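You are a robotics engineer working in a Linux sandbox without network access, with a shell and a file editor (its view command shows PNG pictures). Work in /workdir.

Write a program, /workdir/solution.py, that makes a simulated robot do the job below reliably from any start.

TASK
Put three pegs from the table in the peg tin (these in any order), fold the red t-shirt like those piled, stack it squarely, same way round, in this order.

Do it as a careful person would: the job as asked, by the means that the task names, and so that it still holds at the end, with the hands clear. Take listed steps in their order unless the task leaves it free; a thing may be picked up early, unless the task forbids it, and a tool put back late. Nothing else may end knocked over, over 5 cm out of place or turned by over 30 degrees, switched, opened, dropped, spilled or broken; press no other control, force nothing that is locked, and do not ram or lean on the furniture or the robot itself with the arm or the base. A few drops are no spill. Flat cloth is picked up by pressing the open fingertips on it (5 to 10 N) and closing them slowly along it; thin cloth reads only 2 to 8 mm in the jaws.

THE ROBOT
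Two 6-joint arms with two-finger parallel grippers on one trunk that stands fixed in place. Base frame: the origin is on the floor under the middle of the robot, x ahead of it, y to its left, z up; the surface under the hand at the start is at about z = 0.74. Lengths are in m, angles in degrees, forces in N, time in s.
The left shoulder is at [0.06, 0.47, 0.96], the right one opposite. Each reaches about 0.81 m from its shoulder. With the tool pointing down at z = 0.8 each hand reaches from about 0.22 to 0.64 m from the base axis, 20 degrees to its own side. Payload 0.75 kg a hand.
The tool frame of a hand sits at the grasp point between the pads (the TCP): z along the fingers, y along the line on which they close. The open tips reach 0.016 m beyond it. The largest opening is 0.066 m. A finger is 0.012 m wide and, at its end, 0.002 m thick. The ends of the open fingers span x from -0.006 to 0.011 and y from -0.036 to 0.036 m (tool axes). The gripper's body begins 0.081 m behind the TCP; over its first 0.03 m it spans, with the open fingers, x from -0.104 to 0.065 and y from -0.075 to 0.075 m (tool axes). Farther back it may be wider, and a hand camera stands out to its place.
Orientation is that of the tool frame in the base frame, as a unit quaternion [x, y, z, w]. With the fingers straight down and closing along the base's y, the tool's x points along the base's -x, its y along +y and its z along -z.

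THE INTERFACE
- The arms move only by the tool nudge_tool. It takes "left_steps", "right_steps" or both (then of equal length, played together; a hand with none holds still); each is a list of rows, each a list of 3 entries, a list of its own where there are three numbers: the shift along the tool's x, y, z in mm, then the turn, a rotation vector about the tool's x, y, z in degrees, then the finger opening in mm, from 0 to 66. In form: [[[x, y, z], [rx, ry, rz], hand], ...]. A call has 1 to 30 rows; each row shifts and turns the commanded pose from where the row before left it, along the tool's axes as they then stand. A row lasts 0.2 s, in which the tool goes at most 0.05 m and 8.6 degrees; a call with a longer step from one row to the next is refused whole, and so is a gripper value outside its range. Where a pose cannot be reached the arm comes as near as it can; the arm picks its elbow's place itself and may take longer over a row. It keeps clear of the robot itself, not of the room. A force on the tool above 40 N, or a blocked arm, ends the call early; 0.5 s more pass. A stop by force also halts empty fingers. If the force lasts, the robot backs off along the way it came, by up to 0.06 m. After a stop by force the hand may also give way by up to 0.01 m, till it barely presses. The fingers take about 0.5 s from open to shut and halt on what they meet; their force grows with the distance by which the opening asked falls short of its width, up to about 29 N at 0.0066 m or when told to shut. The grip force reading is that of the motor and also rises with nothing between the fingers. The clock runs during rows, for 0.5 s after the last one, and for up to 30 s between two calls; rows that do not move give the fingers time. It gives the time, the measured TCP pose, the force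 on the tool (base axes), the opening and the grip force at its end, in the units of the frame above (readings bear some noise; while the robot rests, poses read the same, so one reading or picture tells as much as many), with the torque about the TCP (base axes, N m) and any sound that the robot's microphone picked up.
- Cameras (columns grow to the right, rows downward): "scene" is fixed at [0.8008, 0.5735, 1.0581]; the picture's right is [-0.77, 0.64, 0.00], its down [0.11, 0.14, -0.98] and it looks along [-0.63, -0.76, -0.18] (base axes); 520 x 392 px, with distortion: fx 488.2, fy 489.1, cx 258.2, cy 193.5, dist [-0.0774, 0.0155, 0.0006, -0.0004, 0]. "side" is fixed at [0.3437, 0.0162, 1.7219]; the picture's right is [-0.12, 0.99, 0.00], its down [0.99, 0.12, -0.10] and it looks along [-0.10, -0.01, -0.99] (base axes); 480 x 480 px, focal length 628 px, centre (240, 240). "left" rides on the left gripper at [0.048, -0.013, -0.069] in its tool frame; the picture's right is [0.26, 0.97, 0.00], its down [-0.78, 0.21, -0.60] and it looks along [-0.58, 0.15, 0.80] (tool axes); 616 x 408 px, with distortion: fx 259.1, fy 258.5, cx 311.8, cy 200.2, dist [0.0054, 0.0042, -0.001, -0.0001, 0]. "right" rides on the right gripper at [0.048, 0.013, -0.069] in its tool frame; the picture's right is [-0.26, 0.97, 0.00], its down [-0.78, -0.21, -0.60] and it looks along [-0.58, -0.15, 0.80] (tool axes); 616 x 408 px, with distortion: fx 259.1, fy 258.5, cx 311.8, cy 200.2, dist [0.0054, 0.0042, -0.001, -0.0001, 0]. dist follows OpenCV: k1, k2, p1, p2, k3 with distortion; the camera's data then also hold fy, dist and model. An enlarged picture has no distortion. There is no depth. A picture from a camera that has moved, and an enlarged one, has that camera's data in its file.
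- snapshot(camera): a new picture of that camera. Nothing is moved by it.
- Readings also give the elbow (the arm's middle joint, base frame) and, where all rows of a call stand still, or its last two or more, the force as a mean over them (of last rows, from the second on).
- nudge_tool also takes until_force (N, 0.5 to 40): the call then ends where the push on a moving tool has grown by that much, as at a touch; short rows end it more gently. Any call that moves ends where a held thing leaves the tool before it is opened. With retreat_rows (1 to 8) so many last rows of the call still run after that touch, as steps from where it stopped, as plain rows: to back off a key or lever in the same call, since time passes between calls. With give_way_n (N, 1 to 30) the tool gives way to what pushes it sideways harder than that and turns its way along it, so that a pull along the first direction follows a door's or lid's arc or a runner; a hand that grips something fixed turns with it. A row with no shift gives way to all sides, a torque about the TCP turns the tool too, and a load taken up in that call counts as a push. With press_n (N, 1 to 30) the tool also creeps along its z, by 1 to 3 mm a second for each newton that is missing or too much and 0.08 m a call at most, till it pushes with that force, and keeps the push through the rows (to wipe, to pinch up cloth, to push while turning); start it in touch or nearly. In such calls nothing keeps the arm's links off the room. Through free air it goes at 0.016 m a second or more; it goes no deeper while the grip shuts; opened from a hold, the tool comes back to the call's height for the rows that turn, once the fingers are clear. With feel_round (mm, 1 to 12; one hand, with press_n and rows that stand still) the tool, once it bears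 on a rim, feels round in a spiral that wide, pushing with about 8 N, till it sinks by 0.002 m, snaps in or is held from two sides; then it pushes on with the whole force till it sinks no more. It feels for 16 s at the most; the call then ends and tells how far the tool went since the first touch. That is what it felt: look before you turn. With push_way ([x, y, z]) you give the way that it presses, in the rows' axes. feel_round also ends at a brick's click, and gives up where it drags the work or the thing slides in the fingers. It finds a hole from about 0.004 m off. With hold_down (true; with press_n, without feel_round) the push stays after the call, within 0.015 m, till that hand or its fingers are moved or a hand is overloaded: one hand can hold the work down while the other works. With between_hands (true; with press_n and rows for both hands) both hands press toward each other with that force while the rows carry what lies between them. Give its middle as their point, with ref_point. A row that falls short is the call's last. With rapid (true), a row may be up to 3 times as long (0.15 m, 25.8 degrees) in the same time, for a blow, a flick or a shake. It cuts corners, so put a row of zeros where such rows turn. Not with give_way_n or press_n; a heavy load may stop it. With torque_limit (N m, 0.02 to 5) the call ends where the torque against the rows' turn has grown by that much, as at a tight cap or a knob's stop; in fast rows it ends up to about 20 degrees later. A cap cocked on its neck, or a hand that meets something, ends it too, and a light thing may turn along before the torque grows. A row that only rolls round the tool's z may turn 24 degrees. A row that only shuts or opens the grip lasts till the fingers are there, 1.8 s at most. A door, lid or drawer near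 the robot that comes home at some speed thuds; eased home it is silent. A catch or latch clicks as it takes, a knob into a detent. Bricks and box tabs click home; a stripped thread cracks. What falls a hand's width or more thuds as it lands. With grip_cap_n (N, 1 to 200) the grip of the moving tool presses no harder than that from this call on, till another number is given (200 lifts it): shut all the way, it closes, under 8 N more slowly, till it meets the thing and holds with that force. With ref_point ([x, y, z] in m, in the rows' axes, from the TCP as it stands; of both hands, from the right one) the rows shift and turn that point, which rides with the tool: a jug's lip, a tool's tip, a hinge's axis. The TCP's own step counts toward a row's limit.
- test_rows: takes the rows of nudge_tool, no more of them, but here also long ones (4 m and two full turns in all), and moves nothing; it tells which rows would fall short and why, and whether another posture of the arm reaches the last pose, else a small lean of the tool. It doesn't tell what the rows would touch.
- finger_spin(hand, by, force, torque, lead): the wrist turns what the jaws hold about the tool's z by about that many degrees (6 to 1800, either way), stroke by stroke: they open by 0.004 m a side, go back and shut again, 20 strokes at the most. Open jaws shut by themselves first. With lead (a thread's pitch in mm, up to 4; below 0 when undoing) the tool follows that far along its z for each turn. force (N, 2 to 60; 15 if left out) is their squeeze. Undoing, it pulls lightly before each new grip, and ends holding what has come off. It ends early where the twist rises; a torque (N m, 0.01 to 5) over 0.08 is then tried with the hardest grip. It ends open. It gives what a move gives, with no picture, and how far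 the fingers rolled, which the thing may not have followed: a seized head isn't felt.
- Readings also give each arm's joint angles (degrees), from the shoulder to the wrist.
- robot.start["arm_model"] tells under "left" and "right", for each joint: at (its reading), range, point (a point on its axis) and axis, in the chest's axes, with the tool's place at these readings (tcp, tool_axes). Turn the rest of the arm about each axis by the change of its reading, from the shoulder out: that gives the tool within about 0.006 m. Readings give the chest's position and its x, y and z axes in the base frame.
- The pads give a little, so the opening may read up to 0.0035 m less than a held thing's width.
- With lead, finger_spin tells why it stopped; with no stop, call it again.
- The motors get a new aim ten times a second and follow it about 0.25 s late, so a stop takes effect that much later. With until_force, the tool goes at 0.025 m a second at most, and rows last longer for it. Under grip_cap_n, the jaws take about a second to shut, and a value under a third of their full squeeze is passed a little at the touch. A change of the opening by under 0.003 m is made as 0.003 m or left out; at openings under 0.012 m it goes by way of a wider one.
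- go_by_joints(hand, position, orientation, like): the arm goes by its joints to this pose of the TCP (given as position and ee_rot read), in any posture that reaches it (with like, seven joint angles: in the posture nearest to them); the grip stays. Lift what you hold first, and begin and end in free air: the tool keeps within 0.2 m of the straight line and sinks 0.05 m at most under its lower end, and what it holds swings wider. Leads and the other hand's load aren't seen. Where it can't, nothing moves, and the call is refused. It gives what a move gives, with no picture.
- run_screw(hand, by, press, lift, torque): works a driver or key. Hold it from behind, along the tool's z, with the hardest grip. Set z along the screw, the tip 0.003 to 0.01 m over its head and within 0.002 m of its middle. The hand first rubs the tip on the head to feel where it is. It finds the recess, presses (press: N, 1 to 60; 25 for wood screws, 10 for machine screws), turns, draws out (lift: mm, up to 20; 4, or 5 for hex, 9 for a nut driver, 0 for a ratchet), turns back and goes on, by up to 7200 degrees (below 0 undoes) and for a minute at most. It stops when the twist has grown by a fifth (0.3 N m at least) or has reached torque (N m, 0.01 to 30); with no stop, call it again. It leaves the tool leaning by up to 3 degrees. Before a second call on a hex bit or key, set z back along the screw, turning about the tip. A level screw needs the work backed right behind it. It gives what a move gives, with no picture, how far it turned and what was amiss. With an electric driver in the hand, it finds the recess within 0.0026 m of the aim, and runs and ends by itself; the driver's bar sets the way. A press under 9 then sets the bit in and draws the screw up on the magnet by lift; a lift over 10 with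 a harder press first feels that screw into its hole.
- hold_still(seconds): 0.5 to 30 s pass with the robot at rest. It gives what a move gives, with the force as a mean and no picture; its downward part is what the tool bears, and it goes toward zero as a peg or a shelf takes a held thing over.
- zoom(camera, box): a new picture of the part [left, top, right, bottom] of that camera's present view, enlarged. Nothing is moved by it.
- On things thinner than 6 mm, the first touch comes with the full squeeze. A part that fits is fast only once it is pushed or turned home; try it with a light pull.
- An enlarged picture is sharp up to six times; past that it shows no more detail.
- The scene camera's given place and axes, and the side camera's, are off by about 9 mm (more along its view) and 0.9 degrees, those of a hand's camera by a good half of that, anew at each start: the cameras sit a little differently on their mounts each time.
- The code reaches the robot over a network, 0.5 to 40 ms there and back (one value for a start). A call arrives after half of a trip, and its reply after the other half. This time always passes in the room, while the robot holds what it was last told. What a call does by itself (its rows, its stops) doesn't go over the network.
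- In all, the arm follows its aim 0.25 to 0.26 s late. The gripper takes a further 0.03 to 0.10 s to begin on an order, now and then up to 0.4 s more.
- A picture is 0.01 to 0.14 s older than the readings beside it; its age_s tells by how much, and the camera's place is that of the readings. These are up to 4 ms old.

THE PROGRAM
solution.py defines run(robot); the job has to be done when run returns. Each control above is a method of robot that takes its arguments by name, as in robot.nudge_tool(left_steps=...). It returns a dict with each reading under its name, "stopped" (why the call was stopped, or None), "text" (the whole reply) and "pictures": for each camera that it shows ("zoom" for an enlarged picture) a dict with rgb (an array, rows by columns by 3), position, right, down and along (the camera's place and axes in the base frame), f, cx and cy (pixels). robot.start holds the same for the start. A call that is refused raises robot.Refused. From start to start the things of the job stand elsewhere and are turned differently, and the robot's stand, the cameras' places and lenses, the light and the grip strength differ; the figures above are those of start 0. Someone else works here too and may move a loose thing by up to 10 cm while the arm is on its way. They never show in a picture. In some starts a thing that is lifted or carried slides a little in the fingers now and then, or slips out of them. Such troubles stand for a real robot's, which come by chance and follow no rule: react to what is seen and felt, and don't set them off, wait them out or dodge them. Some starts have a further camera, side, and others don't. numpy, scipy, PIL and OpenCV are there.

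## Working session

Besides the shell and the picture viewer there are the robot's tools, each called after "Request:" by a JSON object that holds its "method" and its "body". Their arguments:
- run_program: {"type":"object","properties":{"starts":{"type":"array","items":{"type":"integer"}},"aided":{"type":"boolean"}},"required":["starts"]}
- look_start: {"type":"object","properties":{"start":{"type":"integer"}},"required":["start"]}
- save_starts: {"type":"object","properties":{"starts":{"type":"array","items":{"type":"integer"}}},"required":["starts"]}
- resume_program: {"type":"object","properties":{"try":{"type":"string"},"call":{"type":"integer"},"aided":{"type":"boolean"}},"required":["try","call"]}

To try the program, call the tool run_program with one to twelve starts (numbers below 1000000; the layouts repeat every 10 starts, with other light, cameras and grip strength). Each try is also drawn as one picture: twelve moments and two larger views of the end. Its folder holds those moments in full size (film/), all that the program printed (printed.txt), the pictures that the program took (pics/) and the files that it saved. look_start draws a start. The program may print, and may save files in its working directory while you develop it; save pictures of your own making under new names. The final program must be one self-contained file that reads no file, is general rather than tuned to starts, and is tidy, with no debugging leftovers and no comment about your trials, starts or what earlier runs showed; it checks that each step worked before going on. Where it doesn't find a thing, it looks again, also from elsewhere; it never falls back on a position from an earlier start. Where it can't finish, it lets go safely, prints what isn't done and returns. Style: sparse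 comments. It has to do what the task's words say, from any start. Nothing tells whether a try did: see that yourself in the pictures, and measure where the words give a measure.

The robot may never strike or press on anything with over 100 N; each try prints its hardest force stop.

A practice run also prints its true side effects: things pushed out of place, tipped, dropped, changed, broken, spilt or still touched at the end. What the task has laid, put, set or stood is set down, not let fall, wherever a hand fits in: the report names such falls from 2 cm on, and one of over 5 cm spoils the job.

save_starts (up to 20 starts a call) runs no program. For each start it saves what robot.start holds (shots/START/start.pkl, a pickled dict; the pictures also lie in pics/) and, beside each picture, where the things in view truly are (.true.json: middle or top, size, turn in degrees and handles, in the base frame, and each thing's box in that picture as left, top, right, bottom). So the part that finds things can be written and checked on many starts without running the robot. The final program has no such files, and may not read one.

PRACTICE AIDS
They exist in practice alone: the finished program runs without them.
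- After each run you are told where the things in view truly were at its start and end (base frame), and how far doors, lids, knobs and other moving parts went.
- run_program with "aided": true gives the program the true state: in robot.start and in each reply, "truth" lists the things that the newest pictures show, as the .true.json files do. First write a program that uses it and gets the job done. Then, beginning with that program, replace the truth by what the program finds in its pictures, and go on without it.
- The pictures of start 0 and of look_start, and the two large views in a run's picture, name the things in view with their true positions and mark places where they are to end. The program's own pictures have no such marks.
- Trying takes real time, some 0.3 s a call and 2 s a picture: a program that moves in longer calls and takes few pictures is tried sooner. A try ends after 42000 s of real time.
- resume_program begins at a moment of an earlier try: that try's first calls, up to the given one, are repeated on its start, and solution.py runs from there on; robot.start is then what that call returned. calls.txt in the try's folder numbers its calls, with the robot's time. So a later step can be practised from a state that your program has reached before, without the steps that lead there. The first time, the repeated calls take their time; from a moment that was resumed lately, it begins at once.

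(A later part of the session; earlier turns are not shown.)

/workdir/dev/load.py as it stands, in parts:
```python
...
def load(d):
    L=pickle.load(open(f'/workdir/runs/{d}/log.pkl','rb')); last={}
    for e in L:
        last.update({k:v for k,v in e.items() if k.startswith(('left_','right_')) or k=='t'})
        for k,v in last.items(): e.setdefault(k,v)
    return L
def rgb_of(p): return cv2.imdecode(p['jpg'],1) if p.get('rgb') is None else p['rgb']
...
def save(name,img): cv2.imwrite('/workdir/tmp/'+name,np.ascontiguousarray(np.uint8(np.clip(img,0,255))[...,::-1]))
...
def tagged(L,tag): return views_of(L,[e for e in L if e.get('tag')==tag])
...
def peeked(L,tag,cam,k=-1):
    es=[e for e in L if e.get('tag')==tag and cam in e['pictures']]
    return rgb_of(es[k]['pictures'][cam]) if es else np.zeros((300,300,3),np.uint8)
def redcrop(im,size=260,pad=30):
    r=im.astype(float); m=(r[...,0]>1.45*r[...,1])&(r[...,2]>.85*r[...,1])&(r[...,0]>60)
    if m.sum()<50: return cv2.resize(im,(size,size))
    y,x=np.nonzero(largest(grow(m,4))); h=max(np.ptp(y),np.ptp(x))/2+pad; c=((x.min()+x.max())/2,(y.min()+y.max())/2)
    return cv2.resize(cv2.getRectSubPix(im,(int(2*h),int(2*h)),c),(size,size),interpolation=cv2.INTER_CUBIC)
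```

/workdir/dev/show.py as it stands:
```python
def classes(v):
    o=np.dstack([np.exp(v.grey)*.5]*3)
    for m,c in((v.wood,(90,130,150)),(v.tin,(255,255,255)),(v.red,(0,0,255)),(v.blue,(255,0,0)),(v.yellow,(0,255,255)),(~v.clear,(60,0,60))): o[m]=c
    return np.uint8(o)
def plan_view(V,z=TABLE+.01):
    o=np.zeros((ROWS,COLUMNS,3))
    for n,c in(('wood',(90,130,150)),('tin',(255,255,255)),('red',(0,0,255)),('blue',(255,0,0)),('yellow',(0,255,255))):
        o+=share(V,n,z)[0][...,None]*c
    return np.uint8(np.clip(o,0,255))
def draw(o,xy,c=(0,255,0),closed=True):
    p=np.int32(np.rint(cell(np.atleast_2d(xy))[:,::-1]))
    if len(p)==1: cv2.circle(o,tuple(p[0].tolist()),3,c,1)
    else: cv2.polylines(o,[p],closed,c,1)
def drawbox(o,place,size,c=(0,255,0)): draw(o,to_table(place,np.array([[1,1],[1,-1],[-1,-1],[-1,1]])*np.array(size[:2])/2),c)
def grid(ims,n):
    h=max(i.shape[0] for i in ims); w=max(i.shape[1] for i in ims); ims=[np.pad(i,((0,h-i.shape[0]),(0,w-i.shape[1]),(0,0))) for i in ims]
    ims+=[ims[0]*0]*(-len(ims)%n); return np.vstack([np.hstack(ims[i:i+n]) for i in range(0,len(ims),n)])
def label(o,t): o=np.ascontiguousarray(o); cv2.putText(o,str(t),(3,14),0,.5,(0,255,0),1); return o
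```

```bash
cd /workdir; python - <<'E' && echo ok
exec(open('/workdir/dev/load.py').read())
L=load('013_start29'); ims=[]
for e in L:
    if 30<=e['n']<=60 and e['pictures']:
        for c,p in e['pictures'].items():
            if c=='right' or e['n'] in(32,51): ims.append(label(cv2.resize(rgb_of(p),(462,306)),f"{e['n']} {c} {e['who'][:20]}"))
    if 30<=e['n']<=60 and e.get('truth'):
        print(e['n'],[(t['name'][:9],np.round(t['centre'],3).tolist()) for t in e['truth'] if 'peg' in t['name'] and 'tin' not in t['name']])
print(len(ims)); save('a.png',grid(ims[:12],3))
E
```

```text
30 [('peg', [0.638, -0.104, 0.758]), ('peg', [0.291, -0.192, 0.748]), ('peg', [0.262, -0.116, 0.748]), ('peg jaw', [0.648, -0.11, 0.758]), ('peg jaw', [0.296, -0.202, 0.748]), ('peg jaw', [0.272, -0.111, 0.748])]
31 [('peg', [0.638, -0.105, 0.752]), ('peg', [0.291, -0.192, 0.748]), ('peg', [0.262, -0.116, 0.748]), ('peg jaw', [0.648, -0.11, 0.752]), ('peg jaw', [0.296, -0.202, 0.748]), ('peg jaw', [0.272, -0.111, 0.748])]
32 [('peg', [0.638, -0.105, 0.752]), ('peg', [0.291, -0.192, 0.748]), ('peg', [0.262, -0.116, 0.748]), ('peg jaw', [0.648, -0.11, 0.752]), ('peg jaw', [0.296, -0.202, 0.748]), ('peg jaw', [0.272, -0.111, 0.748])]
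33 [('peg', [0.638, -0.105, 0.752]), ('peg', [0.27, -0.226, 0.748]), ('peg', [0.262, -0.116, 0.748]), ('peg jaw', [0.275, -0.236, 0.748]), ('peg jaw', [0.272, -0.111, 0.748]), ('peg jaw', [0.648, -0.11, 0.752])]
34 [('peg', [0.638, -0.105, 0.752]), ('peg', [0.268, -0.229, 0.748]), ('peg', [0.262, -0.116, 0.748]), ('peg jaw', [0.274, -0.239, 0.748]), ('peg jaw', [0.272, -0.111, 0.748]), ('peg jaw', [0.648, -0.11, 0.752])]
35 [('peg', [0.638, -0.105, 0.752]), ('peg', [0.261, -0.242, 0.748]), ('peg', [0.262, -0.116, 0.748]), ('peg jaw', [0.268, -0.252, 0.748]), ('peg jaw', [0.272, -0.111, 0.748]), ('peg jaw', [0.648, -0.11, 0.752])]
36 [('peg', [0.638, -0.105, 0.752]), ('peg', [0.262, -0.231, 0.781]), ('peg', [0.262, -0.116, 0.748]), ('peg jaw', [0.269, -0.24, 0.781]), ('peg jaw', [0.272, -0.111, 0.748]), ('peg jaw', [0.648, -0.11, 0.752])]
37 [('peg', [0.638, -0.105, 0.752]), ('peg', [0.258, -0.231, 0.75]), ('peg', [0.262, -0.116, 0.748]), ('peg jaw', [0.264, -0.241, 0.75]), ('peg jaw', [0.272, -0.111, 0.748]), ('peg jaw', [0.648, -0.11, 0.752])]
38 [('peg', [0.638, -0.105, 0.752]), ('peg', [0.26, -0.247, 0.75]), ('peg', [0.262, -0.116, 0.748]), ('peg jaw', [0.267, -0.256, 0.75]), ('peg jaw', [0.272, -0.111, 0.748]), ('peg jaw', [0.648, -0.11, 0.752])]
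39 [('peg', [0.638, -0.105, 0.752]), ('peg', [0.494, -0.243, 1.028]), ('peg', [0.262, -0.116, 0.748]), ('peg jaw', [0.504, -0.249, 1.026]), ('peg jaw', [0.648, -0.11, 0.752]), ('peg jaw', [0.272, -0.111, 0.748])]
40 [('peg', [0.638, -0.105, 0.752]), ('peg', [0.494, -0.243, 1.028]), ('peg', [0.262, -0.116, 0.748]), ('peg jaw', [0.504, -0.249, 1.026]), ('peg jaw', [0.648, -0.11, 0.752]), ('peg jaw', [0.272, -0.111, 0.748])]
41 [('peg', [0.638, -0.105, 0.752]), ('peg', [0.494, -0.243, 1.028]), ('peg', [0.262, -0.116, 0.748]), ('peg jaw', [0.504, -0.249, 1.026]), ('peg jaw', [0.648, -0.11, 0.752]), ('peg jaw', [0.272, -0.111, 0.748])]
42 [('peg', [0.638, -0.105, 0.752]), ('peg', [0.253, -0.262, 1.079]), ('peg', [0.262, -0.116, 0.748]), ('peg jaw', [0.258, -0.271, 1.076]), ('peg jaw', [0.272, -0.111, 0.748])]
43 [('peg', [0.638, -0.105, 0.752]), ('peg', [0.253, -0.262, 1.079]), ('peg', [0.262, -0.116, 0.748]), ('peg jaw', [0.258, -0.271, 1.076]), ('peg jaw', [0.272, -0.111, 0.748])]
44 [('peg', [0.638, -0.105, 0.752]), ('peg', [0.253, -0.262, 1.079]), ('peg', [0.262, -0.116, 0.748]), ('peg jaw', [0.258, -0.272, 1.076]), ('peg jaw', [0.272, -0.111, 0.748])]
45 [('peg', [0.638, -0.105, 0.752]), ('peg', [0.253, -0.262, 1.079]), ('peg', [0.262, -0.116, 0.748]), ('peg jaw', [0.258, -0.272, 1.076]), ('peg jaw', [0.272, -0.111, 0.748])]
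46 [('peg', [0.638, -0.105, 0.752]), ('peg', [0.301, -0.135, 0.804]), ('peg', [0.262, -0.116, 0.748]), ('peg jaw', [0.311, -0.129, 0.804]), ('peg jaw', [0.272, -0.111, 0.748]), ('peg jaw', [0.648, -0.11, 0.752])]
47 [('peg', [0.638, -0.105, 0.752]), ('peg', [0.301, -0.135, 0.804]), ('peg', [0.262, -0.116, 0.748]), ('peg jaw', [0.311, -0.129, 0.804]), ('peg jaw', [0.272, -0.111, 0.748]), ('peg jaw', [0.648, -0.11, 0.752])]
48 [('peg', [0.638, -0.105, 0.752]), ('peg', [0.283, -0.129, 0.748]), ('peg', [0.262, -0.116, 0.748]), ('peg jaw', [0.272, -0.111, 0.748]), ('peg jaw', [0.293, -0.123, 0.748]), ('peg jaw', [0.648, -0.11, 0.752])]
49 [('peg', [0.638, -0.105, 0.752]), ('peg', [0.273, -0.131, 0.777]), ('peg', [0.257, -0.119, 0.777]), ('peg jaw', [0.267, -0.114, 0.776]), ('peg jaw', [0.283, -0.125, 0.776]), ('peg jaw', [0.648, -0.11, 0.752])]
50 [('peg', [0.638, -0.105, 0.752]), ('peg', [0.494, -0.137, 0.818]), ('peg', [0.487, -0.118, 0.818]), ('peg jaw', [0.498, -0.119, 0.819]), ('peg jaw', [0.505, -0.137, 0.819]), ('peg jaw', [0.648, -0.11, 0.752])]
51 [('peg', [0.638, -0.105, 0.752]), ('peg', [0.494, -0.137, 0.818]), ('peg', [0.487, -0.118, 0.818]), ('peg jaw', [0.498, -0.119, 0.819]), ('peg jaw', [0.505, -0.137, 0.819]), ('peg jaw', [0.648, -0.11, 0.752])]
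52 [('peg', [0.638, -0.105, 0.752]), ('peg', [0.661, -0.131, 0.804]), ('peg', [0.662, -0.111, 0.806]), ('peg jaw', [0.672, -0.116, 0.807]), ('peg jaw', [0.672, -0.135, 0.805]), ('peg jaw', [0.648, -0.11, 0.752])]
53 [('peg', [0.638, -0.105, 0.752]), ('peg', [0.67, -0.127, 0.781]), ('peg', [0.67, -0.107, 0.779]), ('peg jaw', [0.68, -0.113, 0.777]), ('peg jaw', [0.681, -0.132, 0.78]), ('peg jaw', [0.648, -0.11, 0.752])]
54 [('peg', [0.632, -0.103, 0.752]), ('peg', [0.664, -0.136, 0.831]), ('peg', [0.662, -0.107, 0.752]), ('peg jaw', [0.673, -0.14, 0.825]), ('peg jaw', [0.673, -0.111, 0.752]), ('peg jaw', [0.643, -0.107, 0.752])]
55 [('peg', [0.632, -0.103, 0.752]), ('peg', [0.664, -0.136, 0.831]), ('peg', [0.662, -0.107, 0.752]), ('peg jaw', [0.673, -0.14, 0.825]), ('peg jaw', [0.673, -0.111, 0.752]), ('peg jaw', [0.643, -0.107, 0.752])]
56 [('peg', [0.632, -0.103, 0.752]), ('peg', [0.234, -0.613, 0.809]), ('peg', [0.662, -0.107, 0.752]), ('peg jaw', [0.237, -0.617, 0.799])]
57 [('peg', [0.632, -0.103, 0.752]), ('peg', [0.234, -0.613, 0.809]), ('peg', [0.662, -0.107, 0.752]), ('peg jaw', [0.237, -0.617, 0.799])]
58 [('peg', [0.632, -0.103, 0.752]), ('peg', [0.499, -0.245, 1.038]), ('peg', [0.662, -0.107, 0.752]), ('peg jaw', [0.505, -0.251, 1.031]), ('peg jaw', [0.643, -0.107, 0.752]), ('peg jaw', [0.673, -0.111, 0.752])]
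59 [('peg', [0.632, -0.103, 0.752]), ('peg', [0.499, -0.245, 1.039]), ('peg', [0.662, -0.107, 0.752]), ('peg jaw', [0.506, -0.251, 1.031]), ('peg jaw', [0.643, -0.107, 0.752]), ('peg jaw', [0.673, -0.111, 0.752])]
60 [('peg', [0.632, -0.103, 0.752]), ('peg', [0.5, -0.245, 1.039]), ('peg', [0.662, -0.107, 0.752]), ('peg jaw', [0.506, -0.251, 1.031]), ('peg jaw', [0.643, -0.107, 0.752]), ('peg jaw', [0.673, -0.111, 0.752])]
7
ok
```

View /workdir/tmp/a.png

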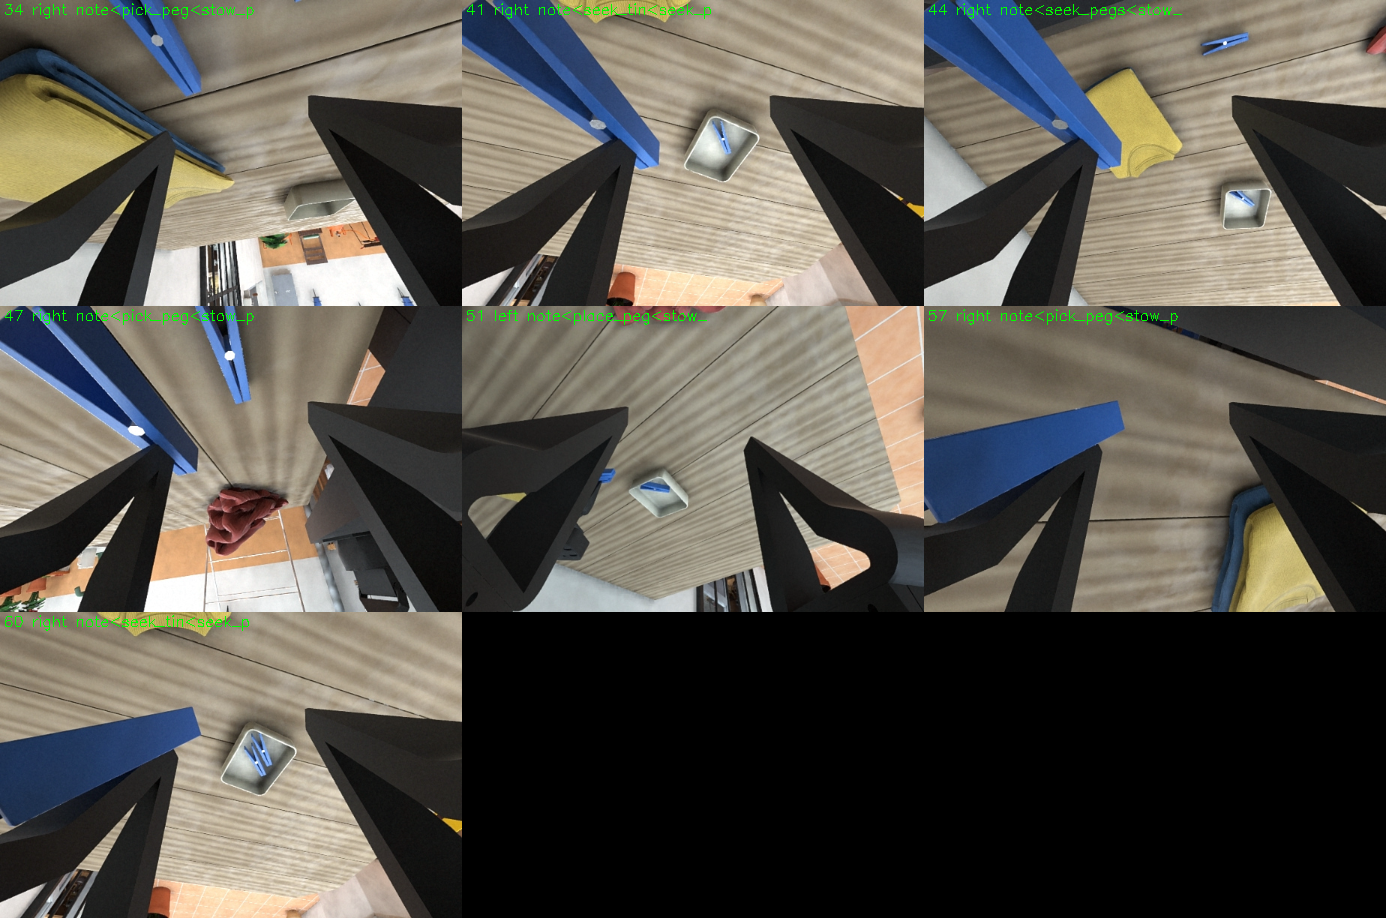

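```bash
cd /workdir
python - <<'E' && echo ok
exec(open('/workdir/dev/load.py').read())
ims=[]
for s in (21,23,25):
    L=load(f'013_start{s}')
    t=[e['tag'] for e in L if e.get('tag','').endswith('work')][-1]
    V=tagged(L,t)
    for v in (V[1],V[-1],V[0]): ims.append(label(redcrop(v.rgb,380,12),f'{s} {v.hand}'))
    im=rgb_of([e for e in L if e.get('tag')=='end' and 'scene' in e['pictures']][-1]['pictures']['scene']); ims.append(redcrop(im,380,12))
save('a.png',grid(ims,4))
E
```

```text
ok
```

View /workdir/tmp/a.png

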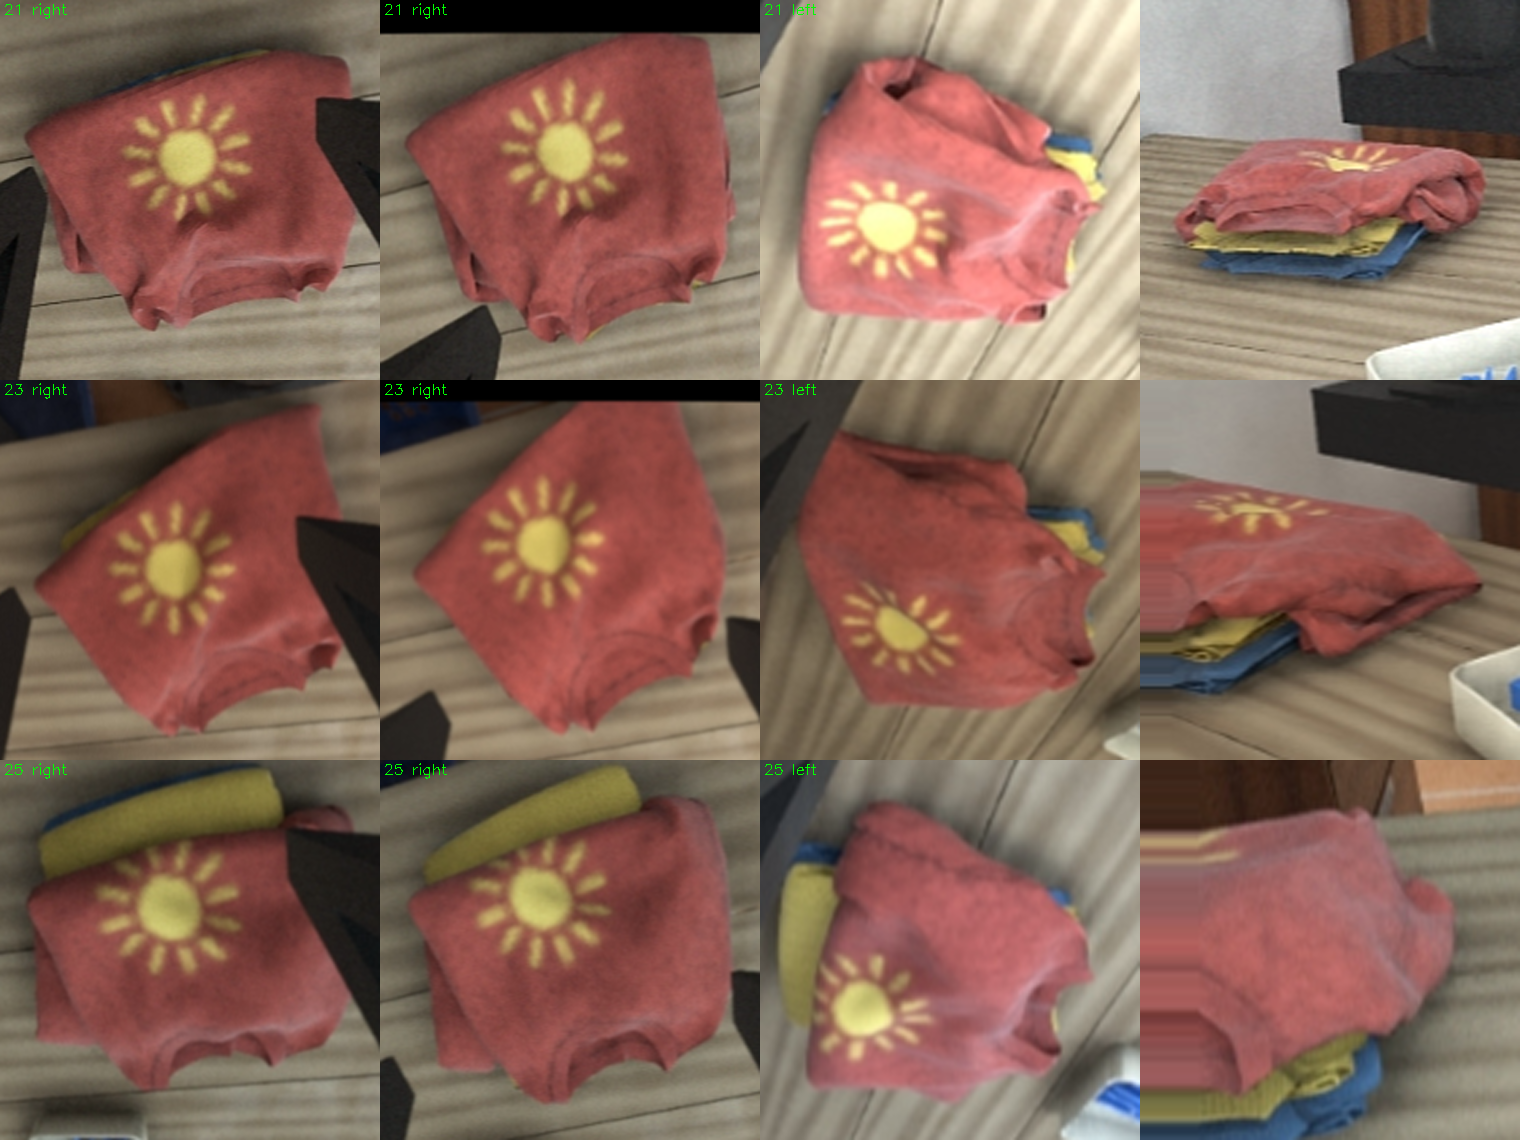

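```bash
cd /workdir; ls runs | tr '\n' ' '; sed -n 1,30p dev/exp11.py | cut -c1-200; python - <<'E'
exec(open('/workdir/dev/load.py').read())
for d in sorted(glob.glob('/workdir/runs/012_*')):
    L=load(d.split('/')[-1]); print(d[-8:],list(dict.fromkeys(e['tag'] for e in L if e.get('tag')))[-9:])
E
```

```text
002_start1 003_start0 004_start0 004_start1 004_start2 004_start3 004_start4 004_start9 005_start0 005_start1 005_start11 005_start12 005_start14 005_start16 005_start19 005_start2 005_start4 005_start6 005_start8 005_start9 007_start1 007_start11 007_start12 007_start14 007_start19 007_start2 007_start21 007_start22 007_start24 007_start29 007_start4 007_start9 008_start1 008_start3 009_start0 009_start1 009_start10 009_start11 009_start2 009_start3 009_start4 009_start5 009_start6 009_start7 009_start8 009_start9 010_start0 010_start2 010_start4 010_start6 010_start9 011_start0 012_start0 012_start1 012_start10 012_start11 012_start2 012_start3 012_start4 012_start5 012_start6 012_start7 012_start8 012_start9 013_start20 013_start21 013_start22 013_start23 013_start24 013_start25 013_start26 013_start27 013_start28 013_start29 013_start30 013_start31 fake0 fake1 fake10 fake11 fake2 fake20 fake21 fake22 fake23 fake24 fake25 fake26 fake27 fake28 fake29 fake3 fake30 fake31 fake4 fake5 fake6 fake7 fake8 fake9 V={}
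def experiment(spy,S):
    global mark,close
    V.update(back=.03,lift=.12,seq='D2',shoulder=.135,hemdrag=.015,apex=.9,over=0,sweep=.03,bite=.015,opening=.028,creep=.8,up=.018,y=2,drag=.025,foldbite=.028)
    V.update({0:dict(seq='D3',y=5),
      1:dict(seq='B2',back=0,over=.02),
      2:dict(seq='D2',y=5,over=.02,bite=.022,opening=.04,shoulder=.115),
      3:dict(seq='B3',back=0,lift=.07,sweep=0.012),
      4:dict(seq='D3',over=.02,back=.05,bite=.02,opening=.034,creep=0),
      5:dict(seq='B2',y=5,lift=.2,shoulder=.15),
      6:dict(seq='D2',back=0,lift=.2,bite=.022,opening=.04,up=.03,drag=.04),
      7:dict(seq='D3',y=5,over=.035,hemdrag=.03,up=.03,drag=.01),
      8:dict(seq='B3',y=5,back=.05,bite=.02,opening=.03,creep=.4,over=.01),
      9:dict(seq='D2',back=0,lift=.07,over=.035,foldbite=.02,drag=.01),
      10:dict(seq='D1',lift=.2,back=.05,over=.02,bite=.012,opening=.022,foldbite=.035),
      11:dict(seq='D2',y=5,back=-.02,over=.01,creep=0,bite=.018,opening=.036,sweep=.04)}[S])
    say(V)
    room=Room(spy); body=room.body; _watch(spy,body); stage=['']
    def close(hands,tag):
        for h in hands: spy.snapshot(camera=h); _LOG[-1]['close']=(stage[0],tag)
    def mark(tag,hands=0):
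        if hands: close(HANDS,tag)
        peek(spy,stage[0]+tag)
    room.survey()
    say('pile',room.pile.place,room.pile.length,room.pile.width,room.pile.z,'tin',room.tin,'pegs',*room.pegs)
    say('stowed',room.stow_pegs())
    f=Folder(room); home=room.pile.place
    goal=np.array([.372,f.middle-.222,8]); tol=np.array([.02,.008,8])
    room.park_tin(f.area()|room.pile_lane(goal))
    over=(SPOTS[room.pile.mask,1].max()-(f.middle-.255))
2_start0 ['lhem', 'rsleeve', 'rhem', 'rhem>pushed', 'stack>hanging', 'stack>turn', 'stacked', 'stack>pushed', 'stacked2']
2_start1 ['again>hung', 'spread2', 'lsleeve', 'lhem', 'rsleeve', 'rhem', 'packet', 'packet>pushed', 'stacked']
_start10 ['spread2', 'lsleeve', 'lhem', 'lrest', 'rsleeve', 'rhem', 'packet', 'packet>pushed', 'stacked']
_start11 ['spread1', 'spread1>hung', 'spread2', 'lsleeve', 'lhem', 'rsleeve', 'rhem', 'rhem>pushed', 'stacked']
2_start2 ['again>hung', 'spread2', 'lsleeve', 'lhem', 'lrest', 'rsleeve', 'rhem', 'rhem>pushed', 'stacked']
2_start3 ['lhem', 'rsleeve', 'rhem', 'packet', 'packet>pushed', 'stack>hanging', 'stacked', 'stack>pushed', 'stacked2']
2_start4 ['lhem', 'rsleeve', 'rhem', 'packet', 'packet>pushed', 'stack>hanging', 'stacked', 'stack>pushed', 'stacked2']
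2_start5 ['spread1', 'again', 'spread2', 'spread2>hung', 'spread3', 'lsleeve', 'lhem', 'rsleeve', 'rsleeve>pushed']
2_start6 ['lrest', 'rsleeve', 'rhem', 'packet', 'packet>pushed', 'stack>hanging', 'stacked', 'stack>pushed', 'stacked2']
2_start7 ['spread2', 'spread2>hung', 'spread3', 'lsleeve', 'lhem', 'rsleeve', 'rhem', 'rhem>pushed', 'stacked']
2_start8 ['spread2', 'spread2>hung', 'spread3', 'lsleeve', 'lhem', 'rsleeve', 'rhem', 'rhem>pushed', 'stacked']
2_start9 ['spread1>hung', 'spread2', 'lsleeve', 'lhem', 'rsleeve', 'rhem', 'packet', 'packet>pushed', 'stacked']
```

```bash
cd /workdir; python - <<'E' && echo ok
exec(open('/workdir/dev/load.py').read())
ims=[]
for s in (3,4,6):
    L=load(f'012_start{s}')
    n0=[e['n'] for e in L if e.get('tag')=='packet>pushed'][0]; n1=[e['n'] for e in L if e.get('tag')=='stack>hanging'][-1]
    row=[label(redcrop(peeked(L,'packet','scene'),260,10),f'{s}')]
    cl=[e for e in L if e.get('close') and n0<e['n']<=n1]; print([(e['n'],e['close'],list(e['pictures'])) for e in cl])
    for e in cl[:3]:
        im=rgb_of(list(e['pictures'].values())[0]); row.append(label(cv2.resize(im[20:400,120:500],(260,260)),str(e['close'][1])))
    row+=[np.zeros((260,260,3),np.uint8)]*(4-len(row))
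    row.append(redcrop(peeked(L,'stack>hanging','scene'),260,10)); row.append(redcrop(peeked(L,'stacked','scene'),260,10))
    ims+=row
save('a.png',grid(ims,6))
E
grep -A2 -E "pinch<take<stack|take<stack" runs/012_start3/log.txt | cut -c1-140 | head -14
```

```text
[(352, ('stack>', 'down'), ['left']), (353, ('stack>', 'down'), ['right']), (355, ('stack>', 'shut'), ['left']), (356, ('stack>', 'shut'), ['right']), (358, ('stack>', 'hanging'), ['left']), (359, ('stack>', 'hanging'), ['right'])]
[(377, ('stack>', 'down'), ['left']), (378, ('stack>', 'down'), ['right']), (380, ('stack>', 'shut'), ['left']), (381, ('stack>', 'shut'), ['right']), (383, ('stack>', 'hanging'), ['left']), (384, ('stack>', 'hanging'), ['right'])]
[(332, ('stack>', 'down'), ['left']), (333, ('stack>', 'down'), ['right']), (335, ('stack>', 'shut'), ['left']), (336, ('stack>', 'shut'), ['right']), (338, ('stack>', 'hanging'), ['left']), (339, ('stack>', 'hanging'), ['right'])]
ok
#350 take<stack rows 22 t 340.5 real 4449  
     l [0.441, 0.09, 0.791] [-83.0, 1.0, -9.0] e [1.0, -4.0, 6.0] F [1.5, -2.4, 2.1] w 48.9 
     r [0.465, -0.099, 0.79] [-83.0, -0.0, 0.0] e [6.0, 0.0, 7.0] F [1.4, 1.4, 2.2] w 47.7
#351 take<stack rows 4 t 341.8 real 4488  
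     l [0.441, 0.094, 0.728] [-83.0, 1.0, -9.0] e [3.0, -8.0, 20.0] F [-6.0, 5.5, 20.3] w 49.3 
     r [0.459, -0.099, 0.726] [-83.0, -0.0, 0.0] e [10.0, 3.0, 22.0] F [-6.6, -7.5, 19.6] w 48.1
#354 take<stack rows 6 t 344.1 real 4579  
     l [0.422, 0.091, 0.732] [-83.0, 1.0, -9.0] e [17.0, -7.0, 17.0] F [7.5, -5.2, 9.9] w 6.5 
     r [0.44, -0.102, 0.73] [-83.0, -0.0, 0.0] e [18.0, 6.0, 18.0] F [6.9, 5.7, 11.6] w 3.2
```

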